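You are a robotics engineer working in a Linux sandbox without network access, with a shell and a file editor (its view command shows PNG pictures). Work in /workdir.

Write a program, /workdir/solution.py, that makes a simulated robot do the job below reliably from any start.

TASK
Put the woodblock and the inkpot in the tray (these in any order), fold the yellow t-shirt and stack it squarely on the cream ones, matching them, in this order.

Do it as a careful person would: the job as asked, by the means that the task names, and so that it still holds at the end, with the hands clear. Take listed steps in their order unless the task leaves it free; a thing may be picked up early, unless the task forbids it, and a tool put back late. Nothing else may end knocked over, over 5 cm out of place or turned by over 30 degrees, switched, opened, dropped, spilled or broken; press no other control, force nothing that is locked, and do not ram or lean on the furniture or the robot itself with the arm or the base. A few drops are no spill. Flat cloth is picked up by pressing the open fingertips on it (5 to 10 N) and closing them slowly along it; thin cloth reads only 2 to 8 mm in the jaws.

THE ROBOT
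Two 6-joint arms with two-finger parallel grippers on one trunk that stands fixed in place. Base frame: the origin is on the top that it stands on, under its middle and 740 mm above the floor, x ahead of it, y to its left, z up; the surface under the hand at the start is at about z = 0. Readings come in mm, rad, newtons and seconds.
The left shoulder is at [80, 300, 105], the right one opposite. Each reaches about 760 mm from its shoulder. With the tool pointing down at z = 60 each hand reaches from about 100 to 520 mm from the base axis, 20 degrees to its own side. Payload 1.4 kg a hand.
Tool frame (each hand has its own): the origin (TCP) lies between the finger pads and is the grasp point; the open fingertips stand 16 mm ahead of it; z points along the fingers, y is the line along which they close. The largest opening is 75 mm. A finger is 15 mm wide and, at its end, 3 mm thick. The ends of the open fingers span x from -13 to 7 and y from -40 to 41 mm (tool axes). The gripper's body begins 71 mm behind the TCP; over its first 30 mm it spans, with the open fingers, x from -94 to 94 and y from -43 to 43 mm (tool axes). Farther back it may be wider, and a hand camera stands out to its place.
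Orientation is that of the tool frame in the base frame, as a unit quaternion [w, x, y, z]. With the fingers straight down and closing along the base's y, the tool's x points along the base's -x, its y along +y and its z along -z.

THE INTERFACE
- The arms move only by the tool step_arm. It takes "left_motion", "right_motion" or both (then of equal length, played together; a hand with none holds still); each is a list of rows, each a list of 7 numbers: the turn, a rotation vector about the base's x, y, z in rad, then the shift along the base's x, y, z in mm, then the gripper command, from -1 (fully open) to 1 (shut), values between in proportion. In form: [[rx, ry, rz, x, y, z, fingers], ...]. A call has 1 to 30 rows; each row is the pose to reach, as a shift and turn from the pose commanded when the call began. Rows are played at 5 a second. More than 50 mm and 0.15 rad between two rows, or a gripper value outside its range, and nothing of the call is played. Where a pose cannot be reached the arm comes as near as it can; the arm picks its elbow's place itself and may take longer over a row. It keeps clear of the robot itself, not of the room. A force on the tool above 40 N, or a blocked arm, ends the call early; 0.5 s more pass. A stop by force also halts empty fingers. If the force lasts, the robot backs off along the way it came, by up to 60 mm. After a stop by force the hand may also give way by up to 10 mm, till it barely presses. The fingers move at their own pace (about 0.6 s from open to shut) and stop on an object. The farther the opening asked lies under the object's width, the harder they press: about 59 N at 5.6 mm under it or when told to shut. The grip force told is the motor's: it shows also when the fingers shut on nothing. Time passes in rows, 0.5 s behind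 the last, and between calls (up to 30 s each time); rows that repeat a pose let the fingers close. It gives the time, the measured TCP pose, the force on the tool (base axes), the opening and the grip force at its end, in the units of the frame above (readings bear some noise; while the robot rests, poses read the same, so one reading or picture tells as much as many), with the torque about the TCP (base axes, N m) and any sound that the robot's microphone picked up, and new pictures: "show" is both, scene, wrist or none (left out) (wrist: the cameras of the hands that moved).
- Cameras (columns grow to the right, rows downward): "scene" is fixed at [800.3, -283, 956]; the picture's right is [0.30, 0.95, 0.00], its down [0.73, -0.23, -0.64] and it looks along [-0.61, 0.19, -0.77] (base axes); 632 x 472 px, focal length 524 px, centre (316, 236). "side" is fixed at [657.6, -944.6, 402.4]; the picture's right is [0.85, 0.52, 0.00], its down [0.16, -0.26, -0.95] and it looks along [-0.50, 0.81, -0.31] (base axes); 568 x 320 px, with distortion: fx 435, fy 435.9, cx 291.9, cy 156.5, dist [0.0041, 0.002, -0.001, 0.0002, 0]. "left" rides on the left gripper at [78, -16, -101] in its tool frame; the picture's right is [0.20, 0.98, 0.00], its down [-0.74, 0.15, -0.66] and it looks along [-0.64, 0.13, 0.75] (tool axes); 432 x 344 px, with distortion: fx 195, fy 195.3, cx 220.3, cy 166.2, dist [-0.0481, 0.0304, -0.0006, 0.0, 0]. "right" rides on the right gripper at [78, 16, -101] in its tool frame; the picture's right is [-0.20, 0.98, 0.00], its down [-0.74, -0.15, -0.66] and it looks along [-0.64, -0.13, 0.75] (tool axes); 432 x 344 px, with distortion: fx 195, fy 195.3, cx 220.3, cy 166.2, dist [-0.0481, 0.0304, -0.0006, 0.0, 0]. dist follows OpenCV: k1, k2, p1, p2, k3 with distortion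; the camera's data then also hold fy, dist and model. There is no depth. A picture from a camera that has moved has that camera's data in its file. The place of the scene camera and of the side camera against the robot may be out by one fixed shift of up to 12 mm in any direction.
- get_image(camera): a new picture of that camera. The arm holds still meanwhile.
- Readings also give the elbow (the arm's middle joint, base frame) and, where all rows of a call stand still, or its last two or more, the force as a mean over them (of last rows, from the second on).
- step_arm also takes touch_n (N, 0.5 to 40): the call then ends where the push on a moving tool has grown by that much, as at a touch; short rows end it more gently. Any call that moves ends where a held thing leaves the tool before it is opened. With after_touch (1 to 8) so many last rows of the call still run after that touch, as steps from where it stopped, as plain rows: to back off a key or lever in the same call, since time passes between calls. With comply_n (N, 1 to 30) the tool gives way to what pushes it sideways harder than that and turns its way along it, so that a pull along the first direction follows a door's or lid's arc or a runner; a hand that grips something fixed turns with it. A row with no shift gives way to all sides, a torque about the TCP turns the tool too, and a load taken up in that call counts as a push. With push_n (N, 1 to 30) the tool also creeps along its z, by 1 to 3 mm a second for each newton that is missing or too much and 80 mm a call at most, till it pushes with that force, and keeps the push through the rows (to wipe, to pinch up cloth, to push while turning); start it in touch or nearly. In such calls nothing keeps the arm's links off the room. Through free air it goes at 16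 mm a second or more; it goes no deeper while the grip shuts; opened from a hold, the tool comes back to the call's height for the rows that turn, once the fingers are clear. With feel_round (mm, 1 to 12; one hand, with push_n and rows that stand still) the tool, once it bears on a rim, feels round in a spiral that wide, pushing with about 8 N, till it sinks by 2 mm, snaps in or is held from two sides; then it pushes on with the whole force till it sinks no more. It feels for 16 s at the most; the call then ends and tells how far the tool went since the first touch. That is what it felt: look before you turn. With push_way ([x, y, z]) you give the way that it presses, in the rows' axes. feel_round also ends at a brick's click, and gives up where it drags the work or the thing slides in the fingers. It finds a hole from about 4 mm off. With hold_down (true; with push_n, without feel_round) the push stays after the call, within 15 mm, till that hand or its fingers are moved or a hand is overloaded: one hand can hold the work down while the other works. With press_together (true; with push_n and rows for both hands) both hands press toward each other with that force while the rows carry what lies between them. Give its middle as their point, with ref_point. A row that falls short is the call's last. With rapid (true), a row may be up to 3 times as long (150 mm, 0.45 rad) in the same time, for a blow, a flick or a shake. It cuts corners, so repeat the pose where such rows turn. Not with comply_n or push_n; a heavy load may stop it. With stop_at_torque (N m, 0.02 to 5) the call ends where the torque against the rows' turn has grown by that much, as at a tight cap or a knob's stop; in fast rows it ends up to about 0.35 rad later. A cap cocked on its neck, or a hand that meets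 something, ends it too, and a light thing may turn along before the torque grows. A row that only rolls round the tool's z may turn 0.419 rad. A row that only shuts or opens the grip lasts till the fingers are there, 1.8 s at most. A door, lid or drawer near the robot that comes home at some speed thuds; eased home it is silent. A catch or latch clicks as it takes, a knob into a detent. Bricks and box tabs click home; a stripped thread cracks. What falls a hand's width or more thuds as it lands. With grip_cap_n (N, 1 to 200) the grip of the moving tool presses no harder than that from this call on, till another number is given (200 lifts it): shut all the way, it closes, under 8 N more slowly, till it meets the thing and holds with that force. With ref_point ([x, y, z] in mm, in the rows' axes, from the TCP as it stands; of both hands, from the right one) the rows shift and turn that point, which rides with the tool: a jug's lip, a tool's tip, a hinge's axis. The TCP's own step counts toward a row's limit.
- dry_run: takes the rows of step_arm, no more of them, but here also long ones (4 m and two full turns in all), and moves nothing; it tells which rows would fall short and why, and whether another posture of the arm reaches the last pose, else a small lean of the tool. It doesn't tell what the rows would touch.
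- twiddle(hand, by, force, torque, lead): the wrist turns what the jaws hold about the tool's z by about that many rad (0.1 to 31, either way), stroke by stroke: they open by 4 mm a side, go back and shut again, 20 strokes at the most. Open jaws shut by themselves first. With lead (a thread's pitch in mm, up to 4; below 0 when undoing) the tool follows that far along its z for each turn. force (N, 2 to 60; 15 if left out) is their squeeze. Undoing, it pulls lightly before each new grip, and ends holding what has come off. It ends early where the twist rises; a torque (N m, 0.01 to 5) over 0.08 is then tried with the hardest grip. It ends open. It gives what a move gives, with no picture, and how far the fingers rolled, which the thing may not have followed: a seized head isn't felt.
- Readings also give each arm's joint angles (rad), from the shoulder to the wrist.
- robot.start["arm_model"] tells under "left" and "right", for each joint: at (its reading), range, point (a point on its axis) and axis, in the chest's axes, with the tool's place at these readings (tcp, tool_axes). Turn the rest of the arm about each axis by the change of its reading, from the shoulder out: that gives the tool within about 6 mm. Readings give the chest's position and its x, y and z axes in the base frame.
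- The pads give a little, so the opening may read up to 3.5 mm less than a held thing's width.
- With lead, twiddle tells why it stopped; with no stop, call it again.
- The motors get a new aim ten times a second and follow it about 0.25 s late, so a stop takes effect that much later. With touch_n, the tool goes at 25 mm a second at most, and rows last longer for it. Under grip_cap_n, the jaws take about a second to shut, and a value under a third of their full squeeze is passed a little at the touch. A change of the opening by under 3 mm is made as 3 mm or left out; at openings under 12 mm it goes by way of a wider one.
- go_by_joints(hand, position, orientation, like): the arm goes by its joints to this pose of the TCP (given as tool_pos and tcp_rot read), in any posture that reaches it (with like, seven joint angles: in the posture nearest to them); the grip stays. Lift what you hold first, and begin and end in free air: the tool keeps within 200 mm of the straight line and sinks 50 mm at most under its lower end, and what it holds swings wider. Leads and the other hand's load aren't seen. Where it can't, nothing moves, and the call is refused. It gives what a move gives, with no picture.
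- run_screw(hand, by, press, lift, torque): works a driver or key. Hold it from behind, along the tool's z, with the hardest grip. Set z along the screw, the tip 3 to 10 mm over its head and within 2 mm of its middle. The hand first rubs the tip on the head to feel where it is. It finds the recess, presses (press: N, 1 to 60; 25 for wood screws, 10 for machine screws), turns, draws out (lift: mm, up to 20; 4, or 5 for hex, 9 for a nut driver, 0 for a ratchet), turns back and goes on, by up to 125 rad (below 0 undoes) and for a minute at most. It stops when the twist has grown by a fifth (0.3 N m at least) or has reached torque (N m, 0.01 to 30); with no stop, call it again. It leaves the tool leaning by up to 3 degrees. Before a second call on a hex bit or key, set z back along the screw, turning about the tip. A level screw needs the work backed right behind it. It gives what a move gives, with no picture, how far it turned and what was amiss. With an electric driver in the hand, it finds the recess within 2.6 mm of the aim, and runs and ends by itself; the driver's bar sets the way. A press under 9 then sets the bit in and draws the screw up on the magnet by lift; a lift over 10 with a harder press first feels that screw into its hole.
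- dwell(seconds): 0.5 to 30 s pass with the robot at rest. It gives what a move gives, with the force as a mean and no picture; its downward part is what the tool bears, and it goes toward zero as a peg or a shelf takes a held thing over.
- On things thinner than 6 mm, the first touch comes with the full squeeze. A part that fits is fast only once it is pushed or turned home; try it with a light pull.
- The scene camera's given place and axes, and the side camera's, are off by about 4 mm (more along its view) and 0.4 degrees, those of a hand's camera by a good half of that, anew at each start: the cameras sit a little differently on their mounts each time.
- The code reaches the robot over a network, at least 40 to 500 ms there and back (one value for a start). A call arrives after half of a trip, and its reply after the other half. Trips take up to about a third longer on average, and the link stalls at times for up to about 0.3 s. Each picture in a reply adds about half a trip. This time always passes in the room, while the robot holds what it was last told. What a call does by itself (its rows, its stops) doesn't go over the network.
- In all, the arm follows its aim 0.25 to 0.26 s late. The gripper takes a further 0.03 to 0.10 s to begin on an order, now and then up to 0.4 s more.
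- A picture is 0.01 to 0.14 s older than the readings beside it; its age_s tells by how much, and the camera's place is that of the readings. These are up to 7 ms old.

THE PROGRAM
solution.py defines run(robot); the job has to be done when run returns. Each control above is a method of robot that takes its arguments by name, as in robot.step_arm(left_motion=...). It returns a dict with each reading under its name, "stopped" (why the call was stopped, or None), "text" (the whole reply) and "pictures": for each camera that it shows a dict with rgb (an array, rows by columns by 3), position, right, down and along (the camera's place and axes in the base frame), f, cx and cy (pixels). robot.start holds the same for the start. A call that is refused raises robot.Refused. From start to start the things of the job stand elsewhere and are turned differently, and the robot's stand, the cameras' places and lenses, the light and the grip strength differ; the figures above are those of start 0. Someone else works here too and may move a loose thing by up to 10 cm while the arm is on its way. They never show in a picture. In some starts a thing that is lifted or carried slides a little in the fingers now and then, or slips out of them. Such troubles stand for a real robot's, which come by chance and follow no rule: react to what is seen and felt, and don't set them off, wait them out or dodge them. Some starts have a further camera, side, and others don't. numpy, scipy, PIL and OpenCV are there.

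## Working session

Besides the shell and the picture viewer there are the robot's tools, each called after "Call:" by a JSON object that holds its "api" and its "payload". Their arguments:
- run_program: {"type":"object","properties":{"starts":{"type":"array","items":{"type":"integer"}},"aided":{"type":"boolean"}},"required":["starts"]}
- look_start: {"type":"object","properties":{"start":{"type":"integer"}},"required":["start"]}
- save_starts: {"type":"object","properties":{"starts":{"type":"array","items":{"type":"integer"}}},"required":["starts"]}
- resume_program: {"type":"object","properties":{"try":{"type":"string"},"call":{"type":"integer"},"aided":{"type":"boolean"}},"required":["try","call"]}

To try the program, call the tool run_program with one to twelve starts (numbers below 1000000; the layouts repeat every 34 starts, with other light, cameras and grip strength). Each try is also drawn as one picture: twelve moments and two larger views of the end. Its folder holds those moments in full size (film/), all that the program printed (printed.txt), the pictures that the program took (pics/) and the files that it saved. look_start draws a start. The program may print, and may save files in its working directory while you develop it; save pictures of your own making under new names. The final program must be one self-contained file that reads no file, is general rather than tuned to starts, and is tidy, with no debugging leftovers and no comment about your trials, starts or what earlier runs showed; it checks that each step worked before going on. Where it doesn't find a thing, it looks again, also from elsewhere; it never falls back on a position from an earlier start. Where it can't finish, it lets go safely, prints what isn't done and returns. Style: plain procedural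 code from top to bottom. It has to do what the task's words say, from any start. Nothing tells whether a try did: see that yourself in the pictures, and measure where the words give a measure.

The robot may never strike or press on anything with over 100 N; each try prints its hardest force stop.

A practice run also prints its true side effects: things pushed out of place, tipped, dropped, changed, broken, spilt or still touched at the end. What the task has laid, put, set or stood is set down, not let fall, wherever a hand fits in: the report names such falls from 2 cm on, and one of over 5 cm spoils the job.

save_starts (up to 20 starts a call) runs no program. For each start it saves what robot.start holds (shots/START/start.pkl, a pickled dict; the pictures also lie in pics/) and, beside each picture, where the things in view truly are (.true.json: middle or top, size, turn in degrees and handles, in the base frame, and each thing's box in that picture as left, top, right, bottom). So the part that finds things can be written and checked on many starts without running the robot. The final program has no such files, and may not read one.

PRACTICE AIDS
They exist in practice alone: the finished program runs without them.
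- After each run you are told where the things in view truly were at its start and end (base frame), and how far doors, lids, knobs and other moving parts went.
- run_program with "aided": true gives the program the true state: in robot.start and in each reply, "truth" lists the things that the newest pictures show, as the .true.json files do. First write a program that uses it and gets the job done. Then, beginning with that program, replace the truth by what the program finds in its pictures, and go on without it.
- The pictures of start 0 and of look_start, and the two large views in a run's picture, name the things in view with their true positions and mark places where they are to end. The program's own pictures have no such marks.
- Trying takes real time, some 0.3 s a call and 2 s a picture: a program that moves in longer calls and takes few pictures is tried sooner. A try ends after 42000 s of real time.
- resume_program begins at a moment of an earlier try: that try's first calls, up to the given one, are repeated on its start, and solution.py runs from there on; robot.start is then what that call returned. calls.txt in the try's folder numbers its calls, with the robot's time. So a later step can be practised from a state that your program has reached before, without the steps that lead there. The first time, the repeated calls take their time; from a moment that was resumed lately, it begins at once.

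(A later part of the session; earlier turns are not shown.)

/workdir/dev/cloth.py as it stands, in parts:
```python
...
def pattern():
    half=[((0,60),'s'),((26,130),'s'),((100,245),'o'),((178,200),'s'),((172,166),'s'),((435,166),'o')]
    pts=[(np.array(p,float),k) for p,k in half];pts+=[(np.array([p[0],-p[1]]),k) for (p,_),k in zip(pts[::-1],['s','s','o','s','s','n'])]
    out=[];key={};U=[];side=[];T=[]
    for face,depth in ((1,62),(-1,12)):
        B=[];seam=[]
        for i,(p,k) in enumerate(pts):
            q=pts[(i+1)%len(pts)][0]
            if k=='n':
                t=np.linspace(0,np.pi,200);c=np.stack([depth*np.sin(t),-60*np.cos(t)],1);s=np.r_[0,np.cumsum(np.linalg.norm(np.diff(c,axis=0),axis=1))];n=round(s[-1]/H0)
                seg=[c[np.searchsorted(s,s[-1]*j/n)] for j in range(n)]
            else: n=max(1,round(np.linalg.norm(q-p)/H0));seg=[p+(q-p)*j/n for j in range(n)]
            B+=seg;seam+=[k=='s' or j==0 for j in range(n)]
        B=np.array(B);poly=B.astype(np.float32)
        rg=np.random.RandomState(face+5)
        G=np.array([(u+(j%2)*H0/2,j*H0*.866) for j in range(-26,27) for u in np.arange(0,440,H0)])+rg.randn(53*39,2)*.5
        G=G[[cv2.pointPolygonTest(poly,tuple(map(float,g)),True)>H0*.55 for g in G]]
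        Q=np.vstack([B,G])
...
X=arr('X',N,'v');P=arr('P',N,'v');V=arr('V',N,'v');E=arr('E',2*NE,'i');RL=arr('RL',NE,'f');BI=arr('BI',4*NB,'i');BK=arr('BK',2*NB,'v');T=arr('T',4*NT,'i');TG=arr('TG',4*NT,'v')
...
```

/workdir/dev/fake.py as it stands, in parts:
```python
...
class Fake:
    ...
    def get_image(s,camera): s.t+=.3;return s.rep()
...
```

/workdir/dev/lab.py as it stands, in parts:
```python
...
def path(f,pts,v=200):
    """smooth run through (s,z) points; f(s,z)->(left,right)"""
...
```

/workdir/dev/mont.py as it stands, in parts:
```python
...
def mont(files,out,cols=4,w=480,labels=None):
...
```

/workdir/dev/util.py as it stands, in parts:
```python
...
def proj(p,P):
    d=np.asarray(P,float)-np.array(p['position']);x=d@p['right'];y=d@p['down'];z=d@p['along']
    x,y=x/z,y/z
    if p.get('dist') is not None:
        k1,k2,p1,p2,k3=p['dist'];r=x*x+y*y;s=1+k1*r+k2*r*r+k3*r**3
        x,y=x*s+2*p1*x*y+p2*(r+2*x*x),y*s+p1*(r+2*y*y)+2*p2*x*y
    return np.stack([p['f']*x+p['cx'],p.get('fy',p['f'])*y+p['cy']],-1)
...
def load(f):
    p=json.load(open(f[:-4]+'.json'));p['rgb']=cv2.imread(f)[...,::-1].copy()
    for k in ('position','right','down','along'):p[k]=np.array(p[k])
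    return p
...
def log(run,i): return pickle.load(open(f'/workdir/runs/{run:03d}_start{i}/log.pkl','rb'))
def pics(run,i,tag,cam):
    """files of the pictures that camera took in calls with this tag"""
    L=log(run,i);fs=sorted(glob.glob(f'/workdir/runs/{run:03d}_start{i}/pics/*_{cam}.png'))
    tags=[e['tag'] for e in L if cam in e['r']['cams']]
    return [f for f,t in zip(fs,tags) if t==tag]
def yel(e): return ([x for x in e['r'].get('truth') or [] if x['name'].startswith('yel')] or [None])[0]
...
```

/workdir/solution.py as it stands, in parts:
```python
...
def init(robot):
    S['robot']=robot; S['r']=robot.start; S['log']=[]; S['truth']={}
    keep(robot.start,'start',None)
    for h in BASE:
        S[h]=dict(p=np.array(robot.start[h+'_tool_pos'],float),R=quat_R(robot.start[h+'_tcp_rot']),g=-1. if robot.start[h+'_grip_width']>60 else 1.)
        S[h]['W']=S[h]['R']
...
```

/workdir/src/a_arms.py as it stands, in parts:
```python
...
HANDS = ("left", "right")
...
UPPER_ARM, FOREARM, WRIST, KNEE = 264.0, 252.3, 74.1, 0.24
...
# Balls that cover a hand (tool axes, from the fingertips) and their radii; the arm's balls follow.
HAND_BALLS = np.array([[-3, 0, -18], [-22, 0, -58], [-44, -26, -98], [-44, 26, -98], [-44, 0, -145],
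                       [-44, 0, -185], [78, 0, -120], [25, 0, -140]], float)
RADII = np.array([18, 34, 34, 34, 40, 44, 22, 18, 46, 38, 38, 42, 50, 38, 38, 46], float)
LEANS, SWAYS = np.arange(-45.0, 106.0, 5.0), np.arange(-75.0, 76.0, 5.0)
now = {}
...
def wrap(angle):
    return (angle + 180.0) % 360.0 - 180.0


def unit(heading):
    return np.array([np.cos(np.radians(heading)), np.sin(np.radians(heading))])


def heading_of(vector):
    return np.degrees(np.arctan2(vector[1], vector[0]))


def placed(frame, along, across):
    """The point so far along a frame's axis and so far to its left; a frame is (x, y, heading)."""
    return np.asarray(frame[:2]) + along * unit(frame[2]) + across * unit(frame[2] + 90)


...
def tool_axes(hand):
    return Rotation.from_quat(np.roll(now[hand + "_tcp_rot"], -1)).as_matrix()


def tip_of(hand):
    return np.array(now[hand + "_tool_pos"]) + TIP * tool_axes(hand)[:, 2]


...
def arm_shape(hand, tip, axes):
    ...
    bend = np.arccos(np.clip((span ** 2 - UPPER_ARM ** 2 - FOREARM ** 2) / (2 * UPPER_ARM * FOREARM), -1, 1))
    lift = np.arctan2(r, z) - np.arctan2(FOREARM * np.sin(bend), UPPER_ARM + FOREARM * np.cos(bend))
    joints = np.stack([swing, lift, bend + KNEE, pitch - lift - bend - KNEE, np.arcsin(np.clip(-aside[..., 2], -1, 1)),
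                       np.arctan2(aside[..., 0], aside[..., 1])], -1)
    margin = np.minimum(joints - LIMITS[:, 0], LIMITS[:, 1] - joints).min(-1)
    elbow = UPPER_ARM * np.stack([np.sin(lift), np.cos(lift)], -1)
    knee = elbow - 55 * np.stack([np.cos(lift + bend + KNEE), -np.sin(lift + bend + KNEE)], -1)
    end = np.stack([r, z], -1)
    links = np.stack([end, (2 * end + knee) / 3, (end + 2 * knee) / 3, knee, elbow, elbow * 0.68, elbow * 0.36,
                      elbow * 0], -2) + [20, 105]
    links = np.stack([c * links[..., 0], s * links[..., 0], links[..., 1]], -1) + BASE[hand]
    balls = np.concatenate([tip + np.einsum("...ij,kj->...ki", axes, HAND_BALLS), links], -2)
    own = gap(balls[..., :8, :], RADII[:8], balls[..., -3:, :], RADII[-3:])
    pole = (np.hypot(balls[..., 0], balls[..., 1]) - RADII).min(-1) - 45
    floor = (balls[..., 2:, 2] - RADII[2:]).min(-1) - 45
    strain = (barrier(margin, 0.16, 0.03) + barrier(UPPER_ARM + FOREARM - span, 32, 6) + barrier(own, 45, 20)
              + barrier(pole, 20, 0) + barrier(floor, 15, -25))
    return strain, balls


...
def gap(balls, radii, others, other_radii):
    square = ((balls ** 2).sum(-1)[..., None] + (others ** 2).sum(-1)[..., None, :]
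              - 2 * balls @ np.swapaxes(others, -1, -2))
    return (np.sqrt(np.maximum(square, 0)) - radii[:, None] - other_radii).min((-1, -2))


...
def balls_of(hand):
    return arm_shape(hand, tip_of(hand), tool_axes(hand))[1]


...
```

View /workdir/pics/m.png

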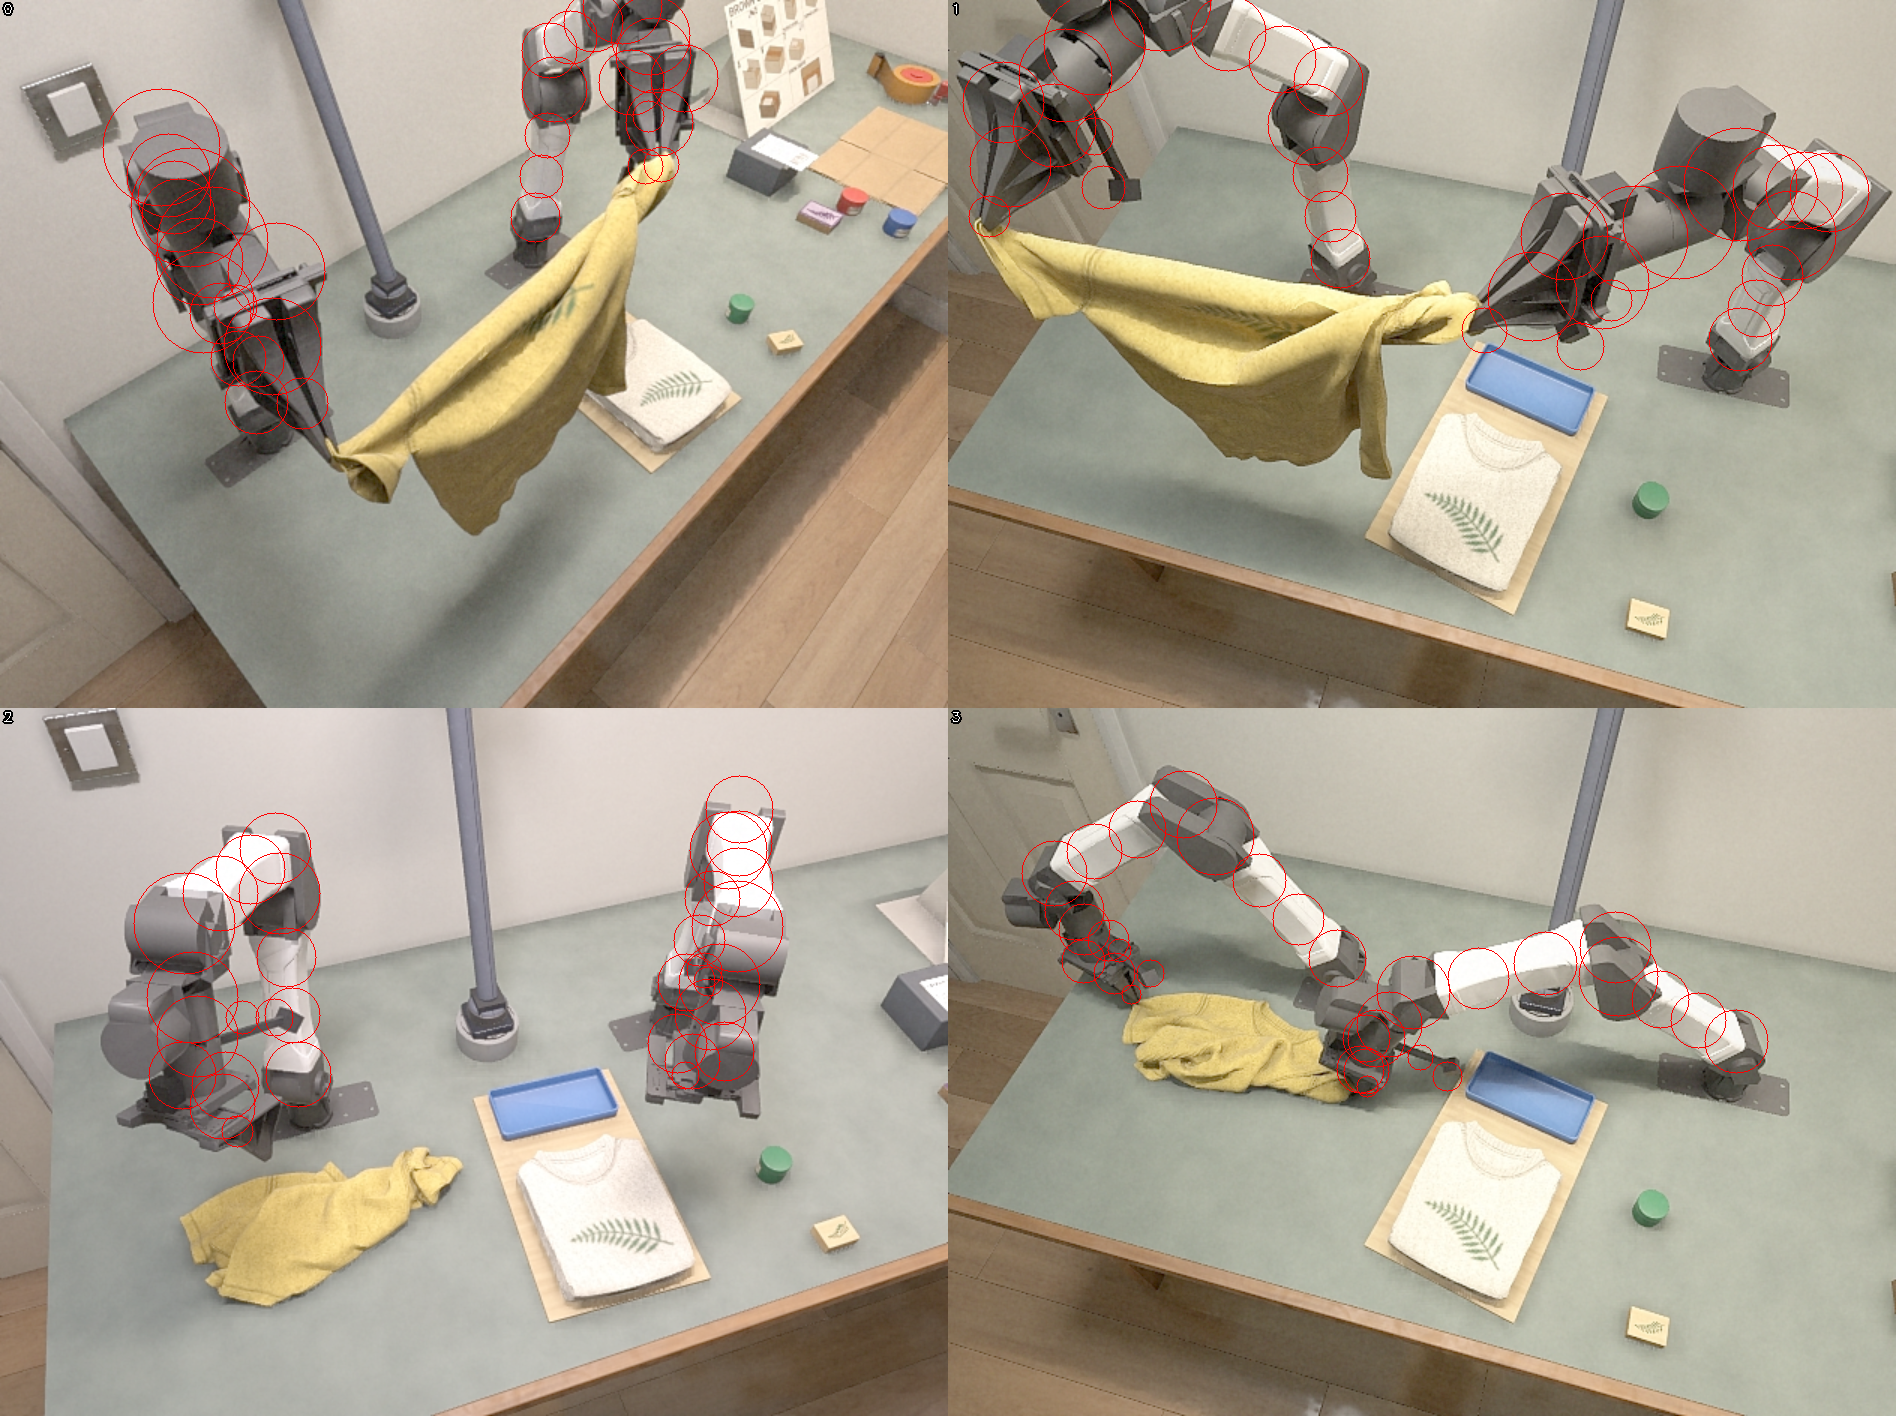

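```bash
cd /workdir; python3 - <<'E'
import re
s=open('src/a_arms.py').read()
s=s.replace('''HAND_BALLS = np.array([[-3, 0, -18], [-22, 0, -58], [-44, -26, -98], [-44, 26, -98], [-44, 0, -145],
                       [-44, 0, -185], [78, 0, -120], [25, 0, -140]], float)
RADII = np.array([18, 34, 34, 34, 40, 44, 22, 18, 46, 38, 38, 42, 50, 38, 38, 46], float)''','''HAND_BALLS = np.array([[-3, 0, -18], [-24, 0, -56], [-20, -30, -98], [-20, 30, -98], [-68, -30, -98], [-68, 30, -98],
                       [-44, 0, -145], [-44, 0, -185], [80, 0, -120], [25, 0, -137]], float)
RADII = np.array([18, 34, 30, 30, 30, 30, 36, 42, 22, 16, 42, 44, 36, 36, 44, 50, 36, 36, 46], float)''')
s=s.replace('''    links = np.stack([end, (2 * end + knee) / 3, (end + 2 * knee) / 3, knee, elbow, elbow * 0.68, elbow * 0.36,
                      elbow * 0], -2) + [20, 105]''','''    motor = end + np.stack([WRIST * np.sin(pitch) - 64 * np.cos(pitch), WRIST * np.cos(pitch) + 64 * np.sin(pitch)], -1)
    links = np.stack([motor, end, (2 * end + knee) / 3, (end + 2 * knee) / 3, knee, elbow, elbow * 0.68, elbow * 0.36,
                      elbow * 0], -2) + [20, 105]''')
s=s.replace("gap(balls[..., :8, :], RADII[:8],","gap(balls[..., :10, :], RADII[:10],")
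open('src/a_arms.py','w').write(s)
E
cat > /tmp/v.py <<'E'
import sys,time;sys.path.insert(0,'dev')
import util;from mont import mont
exec(open('src/a_arms.py').read())
ims=[]
for i,fr in ((17,(115,-365,-13)),(6,(118,-395,-17)),(28,(160,-385,-5)),(19,(201,-299,6))):
    p=util.load(util.pics(4,i,'letC','scene')[-1])
    U,V=np.meshgrid(np.arange(-40,200,.5),np.arange(-260,220,.5),indexing='ij')
    P=np.array(fr[:2])+U[...,None]*unit(fr[2])+V[...,None]*unit(fr[2]+90);uv=util.proj(p,np.dstack([P,4+0*U])).astype(np.float32)
    im=cv2.remap(p['rgb'][...,::-1].copy(),uv[...,0],uv[...,1],cv2.INTER_CUBIC)
    for u in range(-20,200,20):
        for v in range(-240,220,20): cv2.circle(im,((v+260)*2,(u+40)*2),2 if u%100==0 and v%100==0 else 1,(255,0,0) if u and v else (0,0,255),-1)
    ims.append(im)
mont(ims,'pics/m.png',2,960)
E
python3 /tmp/v.py
```

```text
(no output)
```

View /workdir/pics/m.png

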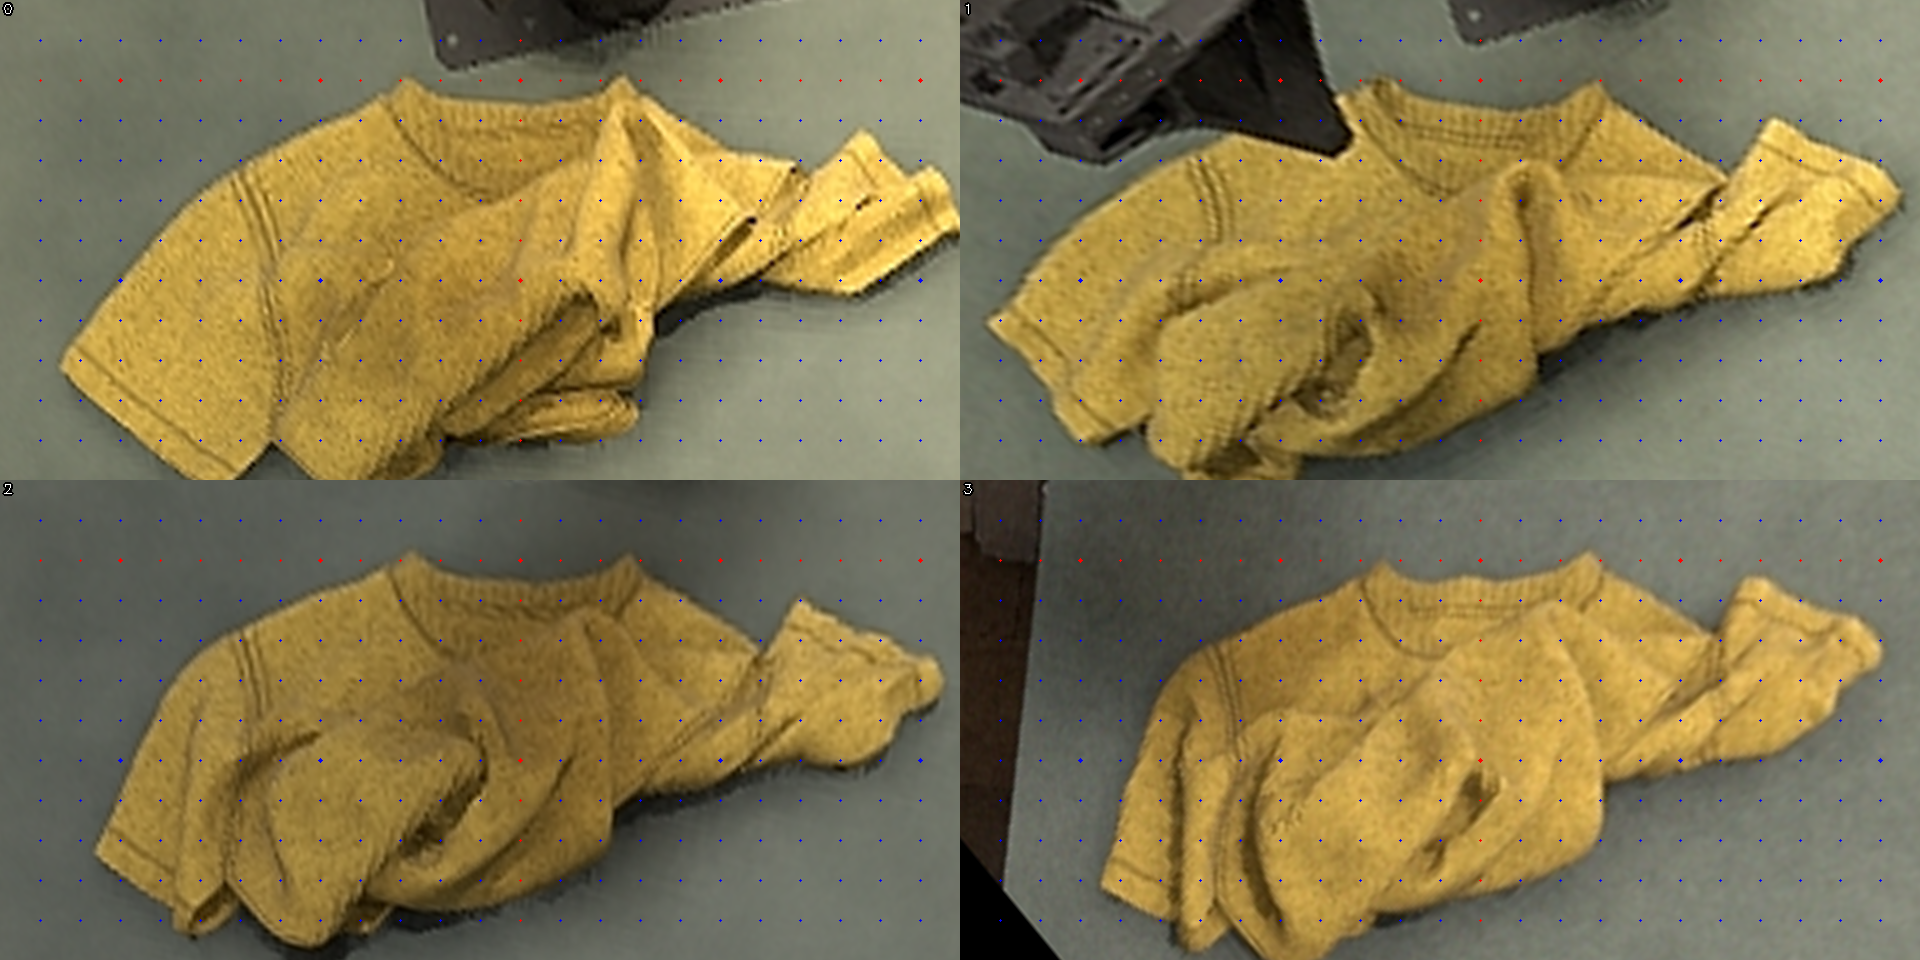

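```bash
cd /workdir
cat > src/b_eyes.py <<'E'


# ---------------------------------------------------------------- seeing

CELL = 2.0
CORNER = np.array([0.0, -840.0])
GRID = np.stack(np.meshgrid(np.arange(0, 680, CELL), np.arange(-840, 760, CELL), indexing="ij"), -1)


def project(camera, points):
    """Pixels of points, and their depths."""
    rays = np.asarray(points, float) - camera["position"]
    depth = rays @ camera["along"]
    x, y = (rays @ camera[axis] / np.maximum(depth, 1.0) for axis in ("right", "down"))
    x, y = np.clip(x, -3, 3), np.clip(y, -3, 3)
    if camera.get("dist") is not None:
        k1, k2, p1, p2, k3 = camera["dist"]
        r = np.minimum(x * x + y * y, 3.0)
        scale = 1 + r * (k1 + r * (k2 + r * k3))
        x, y = (x * scale + 2 * p1 * x * y + p2 * (r + 2 * x * x), y * scale + p1 * (r + 2 * y * y) + 2 * p2 * x * y)
    return np.stack([camera["f"] * x + camera["cx"], camera.get("fy", camera["f"]) * y + camera["cy"]], -1), depth


def at_height(points, z):
    points = np.asarray(points, float)
    return np.concatenate([points, np.broadcast_to(z, points.shape[:-1])[..., None]], -1)


def from_above(camera, image, z, grid=GRID):
    """An image of the camera's, drawn onto a level grid at height z; 0 where the camera does not look."""
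    pixels = project(camera, at_height(grid, z))[0].astype(np.float32)
    return cv2.remap(image, pixels[..., 0], pixels[..., 1], cv2.INTER_LINEAR)


def read_map(image, points):
    """The values of a map at points on the table."""
    cells = ((np.asarray(points) - CORNER) / CELL).astype(np.float32)
    flat = cells.reshape(-1, 2)
    flat = np.pad(flat, ((0, -len(flat) % 256), (0, 0))).reshape(-1, 256, 2)
    values = cv2.remap(image.astype(np.float32), flat[..., 1], flat[..., 0], cv2.INTER_LINEAR)
    return values.ravel()[:cells.size // 2].reshape(cells.shape[:-1])


def shadow_of(camera, balls, margin):
    """The pixels that these balls of an arm cover."""
    mask = np.zeros(camera["rgb"].shape[:2], np.uint8)
    pixels, depths = project(camera, balls)
    for pixel, depth, radius in zip(pixels, depths, RADII):
        if depth > radius:
            cv2.circle(mask, tuple(pixel.astype(int)), int(camera["f"] * (radius + margin) / depth), 1, -1)
    return mask > 0


def own_fingers(camera, hand):
    """The pixels of a hand's camera that show the hand itself."""
    mask = np.zeros(camera["rgb"].shape[:2], np.uint8)
    half = now[hand + "_grip_width"] / 2
    parts = [[(x, side * (half + y), z) for x, y, z in
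              ((6, -1, 1), (6, 5, 1), (-13, -1, 1), (-13, 5, 1), (-80, -1, -80), (-80, 27, -80),
               (-2, -1, -80), (-2, 27, -75), (-2, 25, -62))] for side in (-1, 1)]
    parts.append([(x, y, z) for x in (-4, -90) for y in (-58, 58) for z in (-84, -150)])
    for part in parts:
        pixels = project(camera, tip_of(hand) + np.array(part) @ tool_axes(hand).T)[0]
        cv2.fillConvexPoly(mask, cv2.convexHull(pixels.astype(np.int32)), 1)
    return cv2.dilate(mask, np.ones((7, 7), np.uint8)) > 0


def look(name):
    """A picture with its colours as log ratios, and the pixels that the arms leave free."""
    pictures = now.get("pictures") or {}
    camera = dict(pictures[name] if name in pictures else now["robot"].get_image(camera=name)["pictures"][name])
    red, green, blue = np.moveaxis(np.log(cv2.GaussianBlur(camera["rgb"].astype(np.float32), (0, 0), 0.7) + 4), 2, 0)
    camera.update(warm=red - green, golden=green - blue, bright=green)
    covered = [own_fingers(camera, hand) if hand == name else shadow_of(camera, balls_of(hand), 12) for hand in HANDS]
    camera["free"] = ~(covered[0] | covered[1])
    return camera


def yellow_in(camera):
    """+1 where a picture shows the yellow shirt, -1 where it shows something else, 0 where an arm is in the way."""
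    score = np.clip(np.minimum(camera["golden"] - 0.48, camera["golden"] - 1.3 * camera["warm"] - 0.3) / 0.08, -1, 1)
    return np.where(camera["free"], score, np.maximum(score, 0)).astype(np.float32)


def outline_of(mask):
    """Points along the border of the largest patch of a map."""
    contours = cv2.findContours(mask.astype(np.uint8), cv2.RETR_EXTERNAL, cv2.CHAIN_APPROX_NONE)[0]
    return CORNER + CELL * max(contours, key=cv2.contourArea)[:, 0, ::-1] if contours else np.zeros((0, 2))


def shirt_map(camera, z):
    """The yellow shirt from above: +1 on it (its print too), -1 beside it, 0 where that is not seen."""
    seen = from_above(camera, yellow_in(camera), z)
    contours = cv2.findContours(cv2.morphologyEx((seen > 0.1).astype(np.uint8), cv2.MORPH_OPEN, np.ones((2, 2))),
                                cv2.RETR_EXTERNAL, cv2.CHAIN_APPROX_NONE)[0]
    patch = np.zeros(seen.shape, np.uint8)
    for contour in contours:
        if cv2.contourArea(contour) * CELL ** 2 > 5000:
            cv2.drawContours(patch, [contour], -1, 1, -1)
    core, near = cv2.erode(patch, np.ones((3, 3))) > 0, cv2.dilate(patch, np.ones((5, 5))) > 0
    return np.where(core, 1, np.where(near, seen, -abs(seen))).astype(np.float32)


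def distance_to_edge(shirt):
    """Signed distance to the shirt's edge, positive outside."""
    inside = (shirt > 0).astype(np.uint8)
    return CELL * (cv2.distanceTransform(1 - inside, cv2.DIST_L2, 5) - cv2.distanceTransform(inside, cv2.DIST_L2, 5)
                   + inside - 0.5)


def find_collar(shirt):
    """The misfit and the frame of the best match to the line of the shoulders: between the neck's points, down the body."""
    outline = outline_of(shirt > 0)
    if len(outline) < 100:
        return np.inf, None
    across = np.arange(-114.0, 115.0, 6.0)
    line = np.stack([np.interp(abs(across), [0, 25, 40, 54, 67, 100, 120], [13, 12, 8, 0, 10, 29, 40]), across], -1)
    weights = np.interp(abs(across), [70, 114], [1, 0.25])
    distance = distance_to_edge(shirt)

    def misfit(frames):
        along = np.stack([np.cos(np.radians(frames[:, 2:])), np.sin(np.radians(frames[:, 2:]))], -1)
        points = frames[:, None, :2] + line[:, :1] * along + line[:, 1:] * along[..., ::-1] * [-1, 1]
        beyond, within = read_map(shirt, points - 9 * along), read_map(shirt, points + 12 * along)
        errors = np.where(abs(beyond) < 0.05, 3, np.minimum(abs(read_map(distance, points)), 9))
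        return (errors + 4 * (beyond > 0.5) + 4 * (within < -0.5)) @ weights / weights.sum()

    chords = np.roll(outline, -20, 0) - np.roll(outline, 20, 0)
    frames = np.array([(*(point - 13 * unit(heading)), heading) for point, chord in zip(outline[::2], chords[::2])
                       for heading in heading_of(chord) + np.array([-98, -90, -82, 82, 90, 98])])
    nudges = np.stack(np.meshgrid(*[np.arange(-3, 4)] * 3), -1).reshape(-1, 3)
    frames = (frames[np.argsort(misfit(frames))[:5], None] + nudges * [1.3, 1.3, 1.3]).reshape(-1, 3)
    costs = misfit(frames)
    best = frames[costs.argmin()]
    return costs.min(), np.array([best[0], best[1], wrap(best[2])])


def edge_along(shirt, start, heading, length):
    """How far from start, going along heading, the shirt is first seen; nan where its edge is hidden."""
    steps = np.arange(0.0, length)
    values = read_map(shirt, start + steps[:, None] * unit(heading))
    first = np.argmax(values > 0.1)
    return steps[first] - 0.5 if first > 4 and values[first - 4] < -0.3 else np.nan


def hand_offset(hand, shirt, z, guess):
    """How far from its place in the map the hand's own camera sees the shirt, close round the fingertips."""
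    reach = np.arange(-110.0, 111.0, CELL)
    grid = tip_of(hand)[:2] + np.stack(np.meshgrid(reach, reach, indexing="ij"), -1)
    camera = look(hand)
    seen = from_above(camera, yellow_in(camera), z, grid) * np.exp(-(reach[:, None] ** 2 + reach ** 2) / (2 * 50 ** 2))
    shifts = np.arange(-34.0, 35.0, CELL)
    wide = np.arange(-144.0, 145.0, CELL)
    mapped = read_map(shirt, tip_of(hand)[:2] - guess + np.stack(np.meshgrid(wide, wide, indexing="ij"), -1))
    seen = seen.astype(np.float32)
    clash = (cv2.matchTemplate(abs(mapped), abs(seen), cv2.TM_CCORR) - cv2.matchTemplate(mapped, seen, cv2.TM_CCORR))
    clash = cv2.resize(clash + (shifts[:, None] ** 2 + shifts ** 2) * 0.15, None, fx=3, fy=3, interpolation=cv2.INTER_CUBIC)
    return guess - (shifts[0] + (np.array(np.unravel_index(clash.argmin(), clash.shape)) - 1) * CELL / 3)
E
cat > /tmp/v.py <<'E'
import sys,time;sys.path.insert(0,'dev')
import util;from mont import mont
exec(open('src/a_arms.py').read()+open('src/b_eyes.py').read())
np.set_printoptions(precision=1,suppress=True)
def setnow(run,i,tag):
    e=[e for e in util.log(run,i) if e['tag']==tag][-1];now.update(e['r']);now['pictures']={c:util.load(util.pics(run,i,tag,c)[-1]) for c in e['r']['cams']};return e
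ims=[]
for i in (19,22,6,17,28,0,15,24):
    e=setnow(4,i,'letC');t=time.time();c=look('scene');m=shirt_map(c,4);cost,fr=find_collar(m);print(i,round(cost,1),fr,util.yel(e)['neck'],round(time.time()-t,2),end=' ')
    im=from_above(c,c['rgb'][...,::-1].copy(),4);im[m==0]//=2;im[(m>0)^(cv2.erode((m>0).astype(np.uint8),np.ones((3,3)))>0)]=(0,0,255)
    for v in(-54,54): cv2.circle(im,tuple(((placed(fr,0,v)-CORNER)/2)[::-1].astype(int)),3,(255,0,0),-1)
    ims.append(im[:260,60:420])
    setnow(4,i,'toCD');print([hand_offset(h,m,4,np.zeros(2)) for h in HANDS])
    for h in HANDS:
        c=look(h);im=c['rgb'][...,::-1].copy();im=(255*(im/255.)**.5).astype(np.uint8);im[c['free']^(cv2.erode(c['free'].astype(np.uint8),np.ones((3,3)))>0)]=(255,0,0);y=(yellow_in(c)>0).astype(np.uint8);im[y!=cv2.erode(y,np.ones((3,3)))]=(0,0,255);ims.append(im)
mont(ims,'pics/m.png',6,320)
E
python3 /tmp/v.py
```

```text
19 1.3 [ 202.4 -301.9    7.2] [206.0, -297.0, 4.0] 0.05 [array([-2.7,  1.3]), array([-1.3, -7.3])]
22 1.3 [  94.7 -400.9  -10.1] [109.0, -402.0, 2.0] 0.03 [array([ 7.3, -3.3]), array([14. ,  8.7])]
6 1.4 [ 121.  -390.6  -19.3] [129.0, -394.0, 2.0] 0.04 [array([1.3, 3.3]), array([ 2.7, -3.3])]
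17 0.8 [ 114.  -366.8  -13.9] [120.0, -366.0, 2.0] 0.03 [array([10.7,  4.7]), array([-3.3,  4.7])]
28 1.2 [ 159.8 -386.7   -7. ] [151.0, -391.0, 2.0] 0.03 [array([-13.3,  -4. ]), array([-20.7, -26.7])]
0 3.4 [ 331.5 -300.  -159.4] [245.0, -267.0, 1.0] 0.04 [array([-15.3, -17.3]), array([-11.3,   3.3])]
15 3.3 [ 313.2 -268.3 -143. ] [257.0, -236.0, 2.0] 0.03 [array([18.7,  6. ]), array([-2.7, -3.3])]
24 2.3 [ 300.  -381.   167.3] [234.0, -264.0, 2.0] 0.03 [array([ 9.3, -4.7]), array([ 7.3, -7.3])]
```

View /workdir/pics/m.png

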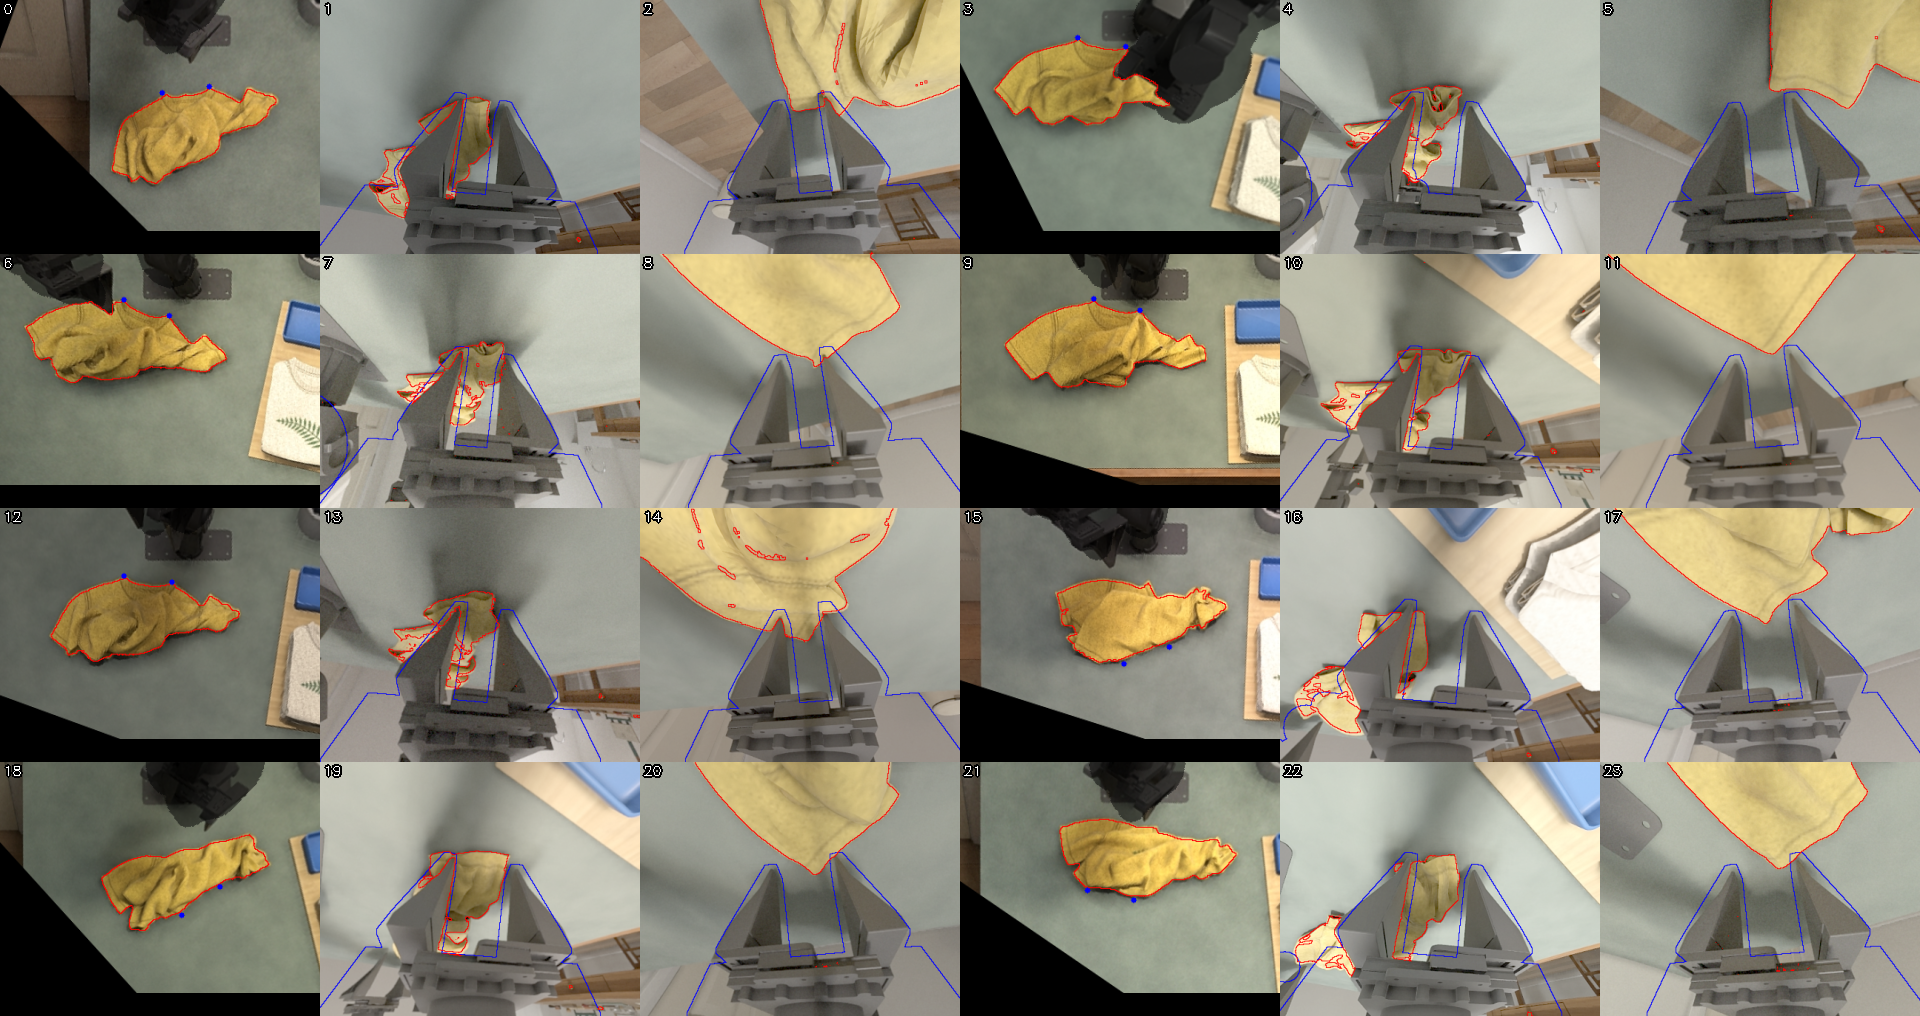

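```bash
cd /workdir; sed -i 's/heading_of(\[-145,144\])/heading_of([144,-145])/; s/(cost,yaw,lean),w=min(opts)/(cost,yaw,lean),w=min(opts,key=lambda o:o[0][0]+(o[1]==48)*.6)/' src/p_probe.py
sed -i "s/lab.fmt(lab.judge(p\['centre'\],p\['yaw'\]-90)) if CLOTH else ''/lab.fmt(lab.judge(p['centre'],p['yaw']-90)) if CLOTH and np.median(X[:,2])>45 else ''/; s/lab.go((300,90,250),(300,-90,250));lab.go((150,60,60),(150,-100,60))/lab.go((330,90,250),(330,-90,250));lab.go((230,60,50),(230,-100,50))/" dev/sim.py; rm /tmp/dragged.npy
cat src/a_arms.py src/b_eyes.py src/c_hands.py src/p_probe.py > solution.py; time python3 dev/sim.py 0
```

```text
me 0 {'style': 0, 'inset': 20, 'v1': 220, 'force': 7, 'fin': 16, 'v2': 200}
inkpot lean 0.0 w 42 40.0 z 13.0 24.0 f [0, 0, 0]
woodblock lean 0.0 w 36 34.0 z 6.0 17.0 f [0, 0, 0]
cuff offs [[0.0, 0.0]] {'right': np.float64(0.0)}
cuff_pinch style 0 took 2.6 [(0, 4)]
drag [ 236.4 -446. ] [ 231.2 -386.3] [ 335.  -226.9] [320.  -96.9] -56.5 -62.0
collar 2.7 [ 472.8 -502.   147.9] guess [-129.9  172.4]
TROUBLE no collar
start 0 time 43.0 calls 23 cpu 8.5 {('woodblock_over', 'left', 'unreach'): np.float64(-0.14)} 
   strain {('woodblock_over', 'l'): 19.1}
real	0m9.528s
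user	0m9.659s
sys	0m0.144s
```

View /workdir/pics/m.png

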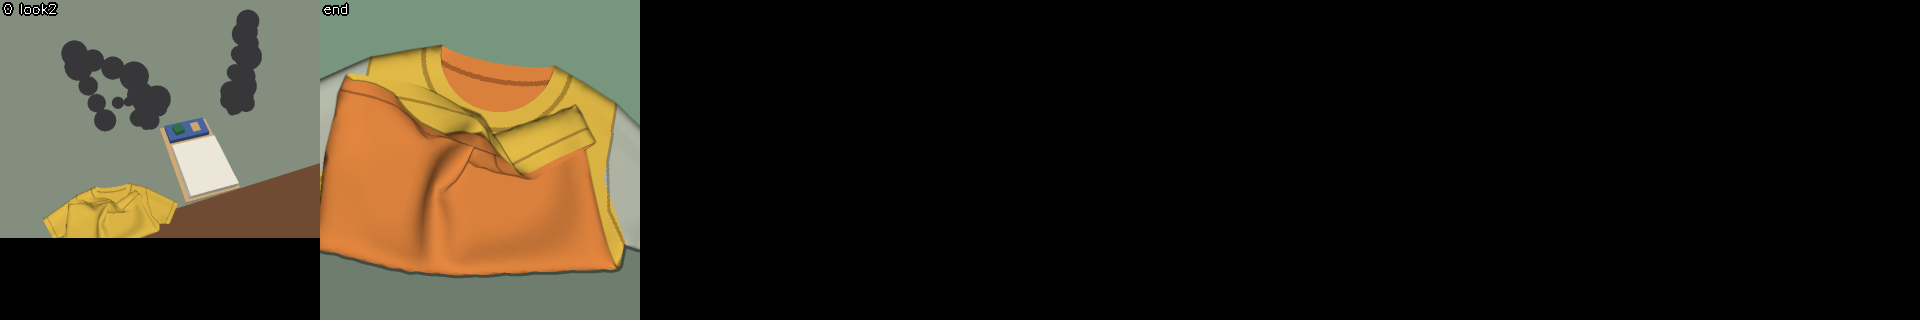

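```bash
cd /workdir; python3 - <<'E'
s=open('dev/cloth.py').read()
s=s.replace("half=[((0,60),'s'),((26,130),'s'),((100,245),'o'),((178,200),'s'),((172,166),'s'),((435,166),'o')]","half=[((0,56),'s'),((42,142),'s'),((122,246),'o'),((192,192),'s'),((176,165),'s'),((440,165),'o')]").replace("-60*np.cos(t)","-56*np.cos(t)").replace("((1,62),(-1,12))","((1,58),(-1,13))")
open('dev/cloth.py','w').write(s)
s=open('dev/sim.py').read()
s=s.replace("lab.load(f);X[:,:3]=","lab.load(f);X[:,:2]-=(at(0,56)+at(0,-56))[:2]/2;X[:,:3]=").replace("(435,-166),(435,166),(130,228),(130,-228)","(440,-166),(440,166),(150,222),(150,-222)").replace("lab.go((230,60,50),(230,-100,50))","lab.go((260,60,50),(260,-100,50))")
open('dev/sim.py','w').write(s)
s=open('src/p_probe.py').read()
s=s.replace("yaw,75)},500,L,show='both')","yaw,75)},500,show='both')")
open('src/p_probe.py','w').write(s)
E
rm -f /tmp/dragged.npy /tmp/G?.npy*; cat src/a_arms.py src/b_eyes.py src/c_hands.py src/p_probe.py > solution.py; time python3 dev/sim.py 0 1
```

```text
me 0 {'style': 0, 'inset': 20, 'v1': 220, 'force': 7, 'fin': 16, 'v2': 200}
inkpot lean 0.0 w 42 40.0 z 13.0 24.0 f [0, 0, 0]
woodblock lean 0.0 w 36 34.0 z 6.0 17.0 f [0, 0, 0]
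cuff offs [[0.0, 0.0]] {'right': np.float64(0.0)}
cuff_pinch style 0 took 2.6 [(0, 4)]
drag [ 236.4 -446. ] [ 231.2 -386.3] [ 335.  -226.9] [320.  -96.9] -56.5 -62.0
collar 2.4 [ 198.6 -305.7  -11.2] guess [23.4  1.8]
shoulder offs [[-13.0, -5.0], [-13.0, 1.0]] {'left': np.float64(30.0), 'right': np.float64(0.0)}
shoulder_pinch style 0 took 2.6 [(0, 4), (0, 4)]
O [ 260. -310.   15.] sep 193.1
hang [([187.0, -230.0, 440.0], 4), ([237.0, -416.0, 440.0], 4)] [[275.0, -444.0, 75.0], [219.0, -215.0, 69.0], [219.0, -187.0, 295.0], [199.0, -471.0, 322.0]]
half far [202.5 202.5 198.5 184.5 186.5] near [-3.5 -8.5 -3.5 -6.5 -7.5] hem,cuffs,neck [[6.0, -153.0], [-19.0, 100.0], [119.0, 197.0], [125.0, -144.0], [8.0, 5.0]] 45.5
side offs [[-3.0, -7.0], [-13.0, 1.0]] {'left': np.float64(35.0), 'right': np.float64(30.0)}
side_pinch style 0 took 2.6 [(0, 4), (0, 4)]
hang2 [([437.0, 129.0, 398.0], 4), ([314.0, 134.0, 398.0], 4)] [[337.0, 169.0, 161.0], [282.0, 131.0, 360.0], [369.0, 162.0, 329.0], [457.0, 110.0, 131.0]]
end [[-116.0, -95.0], [134.0, -95.0], [134.0, 123.0], [-116.0, 123.0], [-87.0, -20.0]] 91.0
start 0 time 81.4 calls 38 cpu 31.8 {} W 216 L 248 y0 -94 y1 122 x0 -116 x1 132 wn 184 wf 204 fill 79 neck -35 top 43 med 22 sd 7 steep 11
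   strain {}
me 1 {'style': 1, 'inset': 20, 'v1': 220, 'force': 10, 'fin': 16, 'v2': 140}
inkpot lean 0.0 w 42 40.0 z 13.0 24.0 f [0, 0, 0]
woodblock lean 25.0 w 36 34.0 z 6.0 17.0 f [0, 0, 0]
cuff offs [[0.0, 0.0]] {'right': np.float64(0.0)}
cuff_pinch style 1 took 2.8 [(0, 4)]
drag [ 298.7 -225.4] [ 293.5 -165.6] [335 -90] [320  40] -41.3 -47.4
collar 1.9 [ 196.6 -162.4  -11.2] guess [25.4 -4.6]
shoulder offs [[-15.0, 3.0], [-11.0, 9.0]] {'left': np.float64(5.0), 'right': np.float64(25.0)}
shoulder_pinch style 1 took 2.8 [(0, 4), (0, 4)]
O [ 260. -100.   15.] sep 192.7
hang [([187.0, -20.0, 440.0], 4), ([237.0, -206.0, 440.0], 4)] [[277.0, -194.0, 69.0], [215.0, 25.0, 75.0], [155.0, -23.0, 294.0], [259.0, -265.0, 304.0]]
half far [202.5 198.5 186.5 174.5 177.5] near [-13.5 -17.5 -12.5 -20.5 -14.5] hem,cuffs,neck [[2.0, -140.0], [23.0, 132.0], [85.0, 213.0], [116.0, -185.0], [-2.0, 2.0]] 37.8
side offs [[-11.0, -7.0], [-11.0, 7.0]] {'left': np.float64(30.0), 'right': np.float64(30.0)}
side_pinch style 1 took 2.8 [(0, 4), (0, 4)]
hang2 [([489.0, 117.0, 398.0], 4), ([360.0, 159.0, 398.0], 4)] [[330.0, 157.0, 355.0], [321.0, 153.0, 211.0], [393.0, 198.0, 116.0], [412.0, 94.0, 304.0]]
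end [[-125.0, -91.0], [91.0, -98.0], [97.0, 99.0], [-119.0, 106.0], [-94.0, -0.0]] 89.6
start 1 time 84.4 calls 38 cpu 27.2 {('half', 'gap'): -40, ('half_let', 'gap'): -40} W 196 L 216 y0 -96 y1 100 x0 -122 x1 94 wn 182 wf 196 fill 91 neck -4 top 41 med 29 sd 6 steep 1
   strain {('half', 'l'): 22.5, ('half', 'r'): 22.5}
real	1m0.326s
user	1m0.215s
sys	0m0.386s
```

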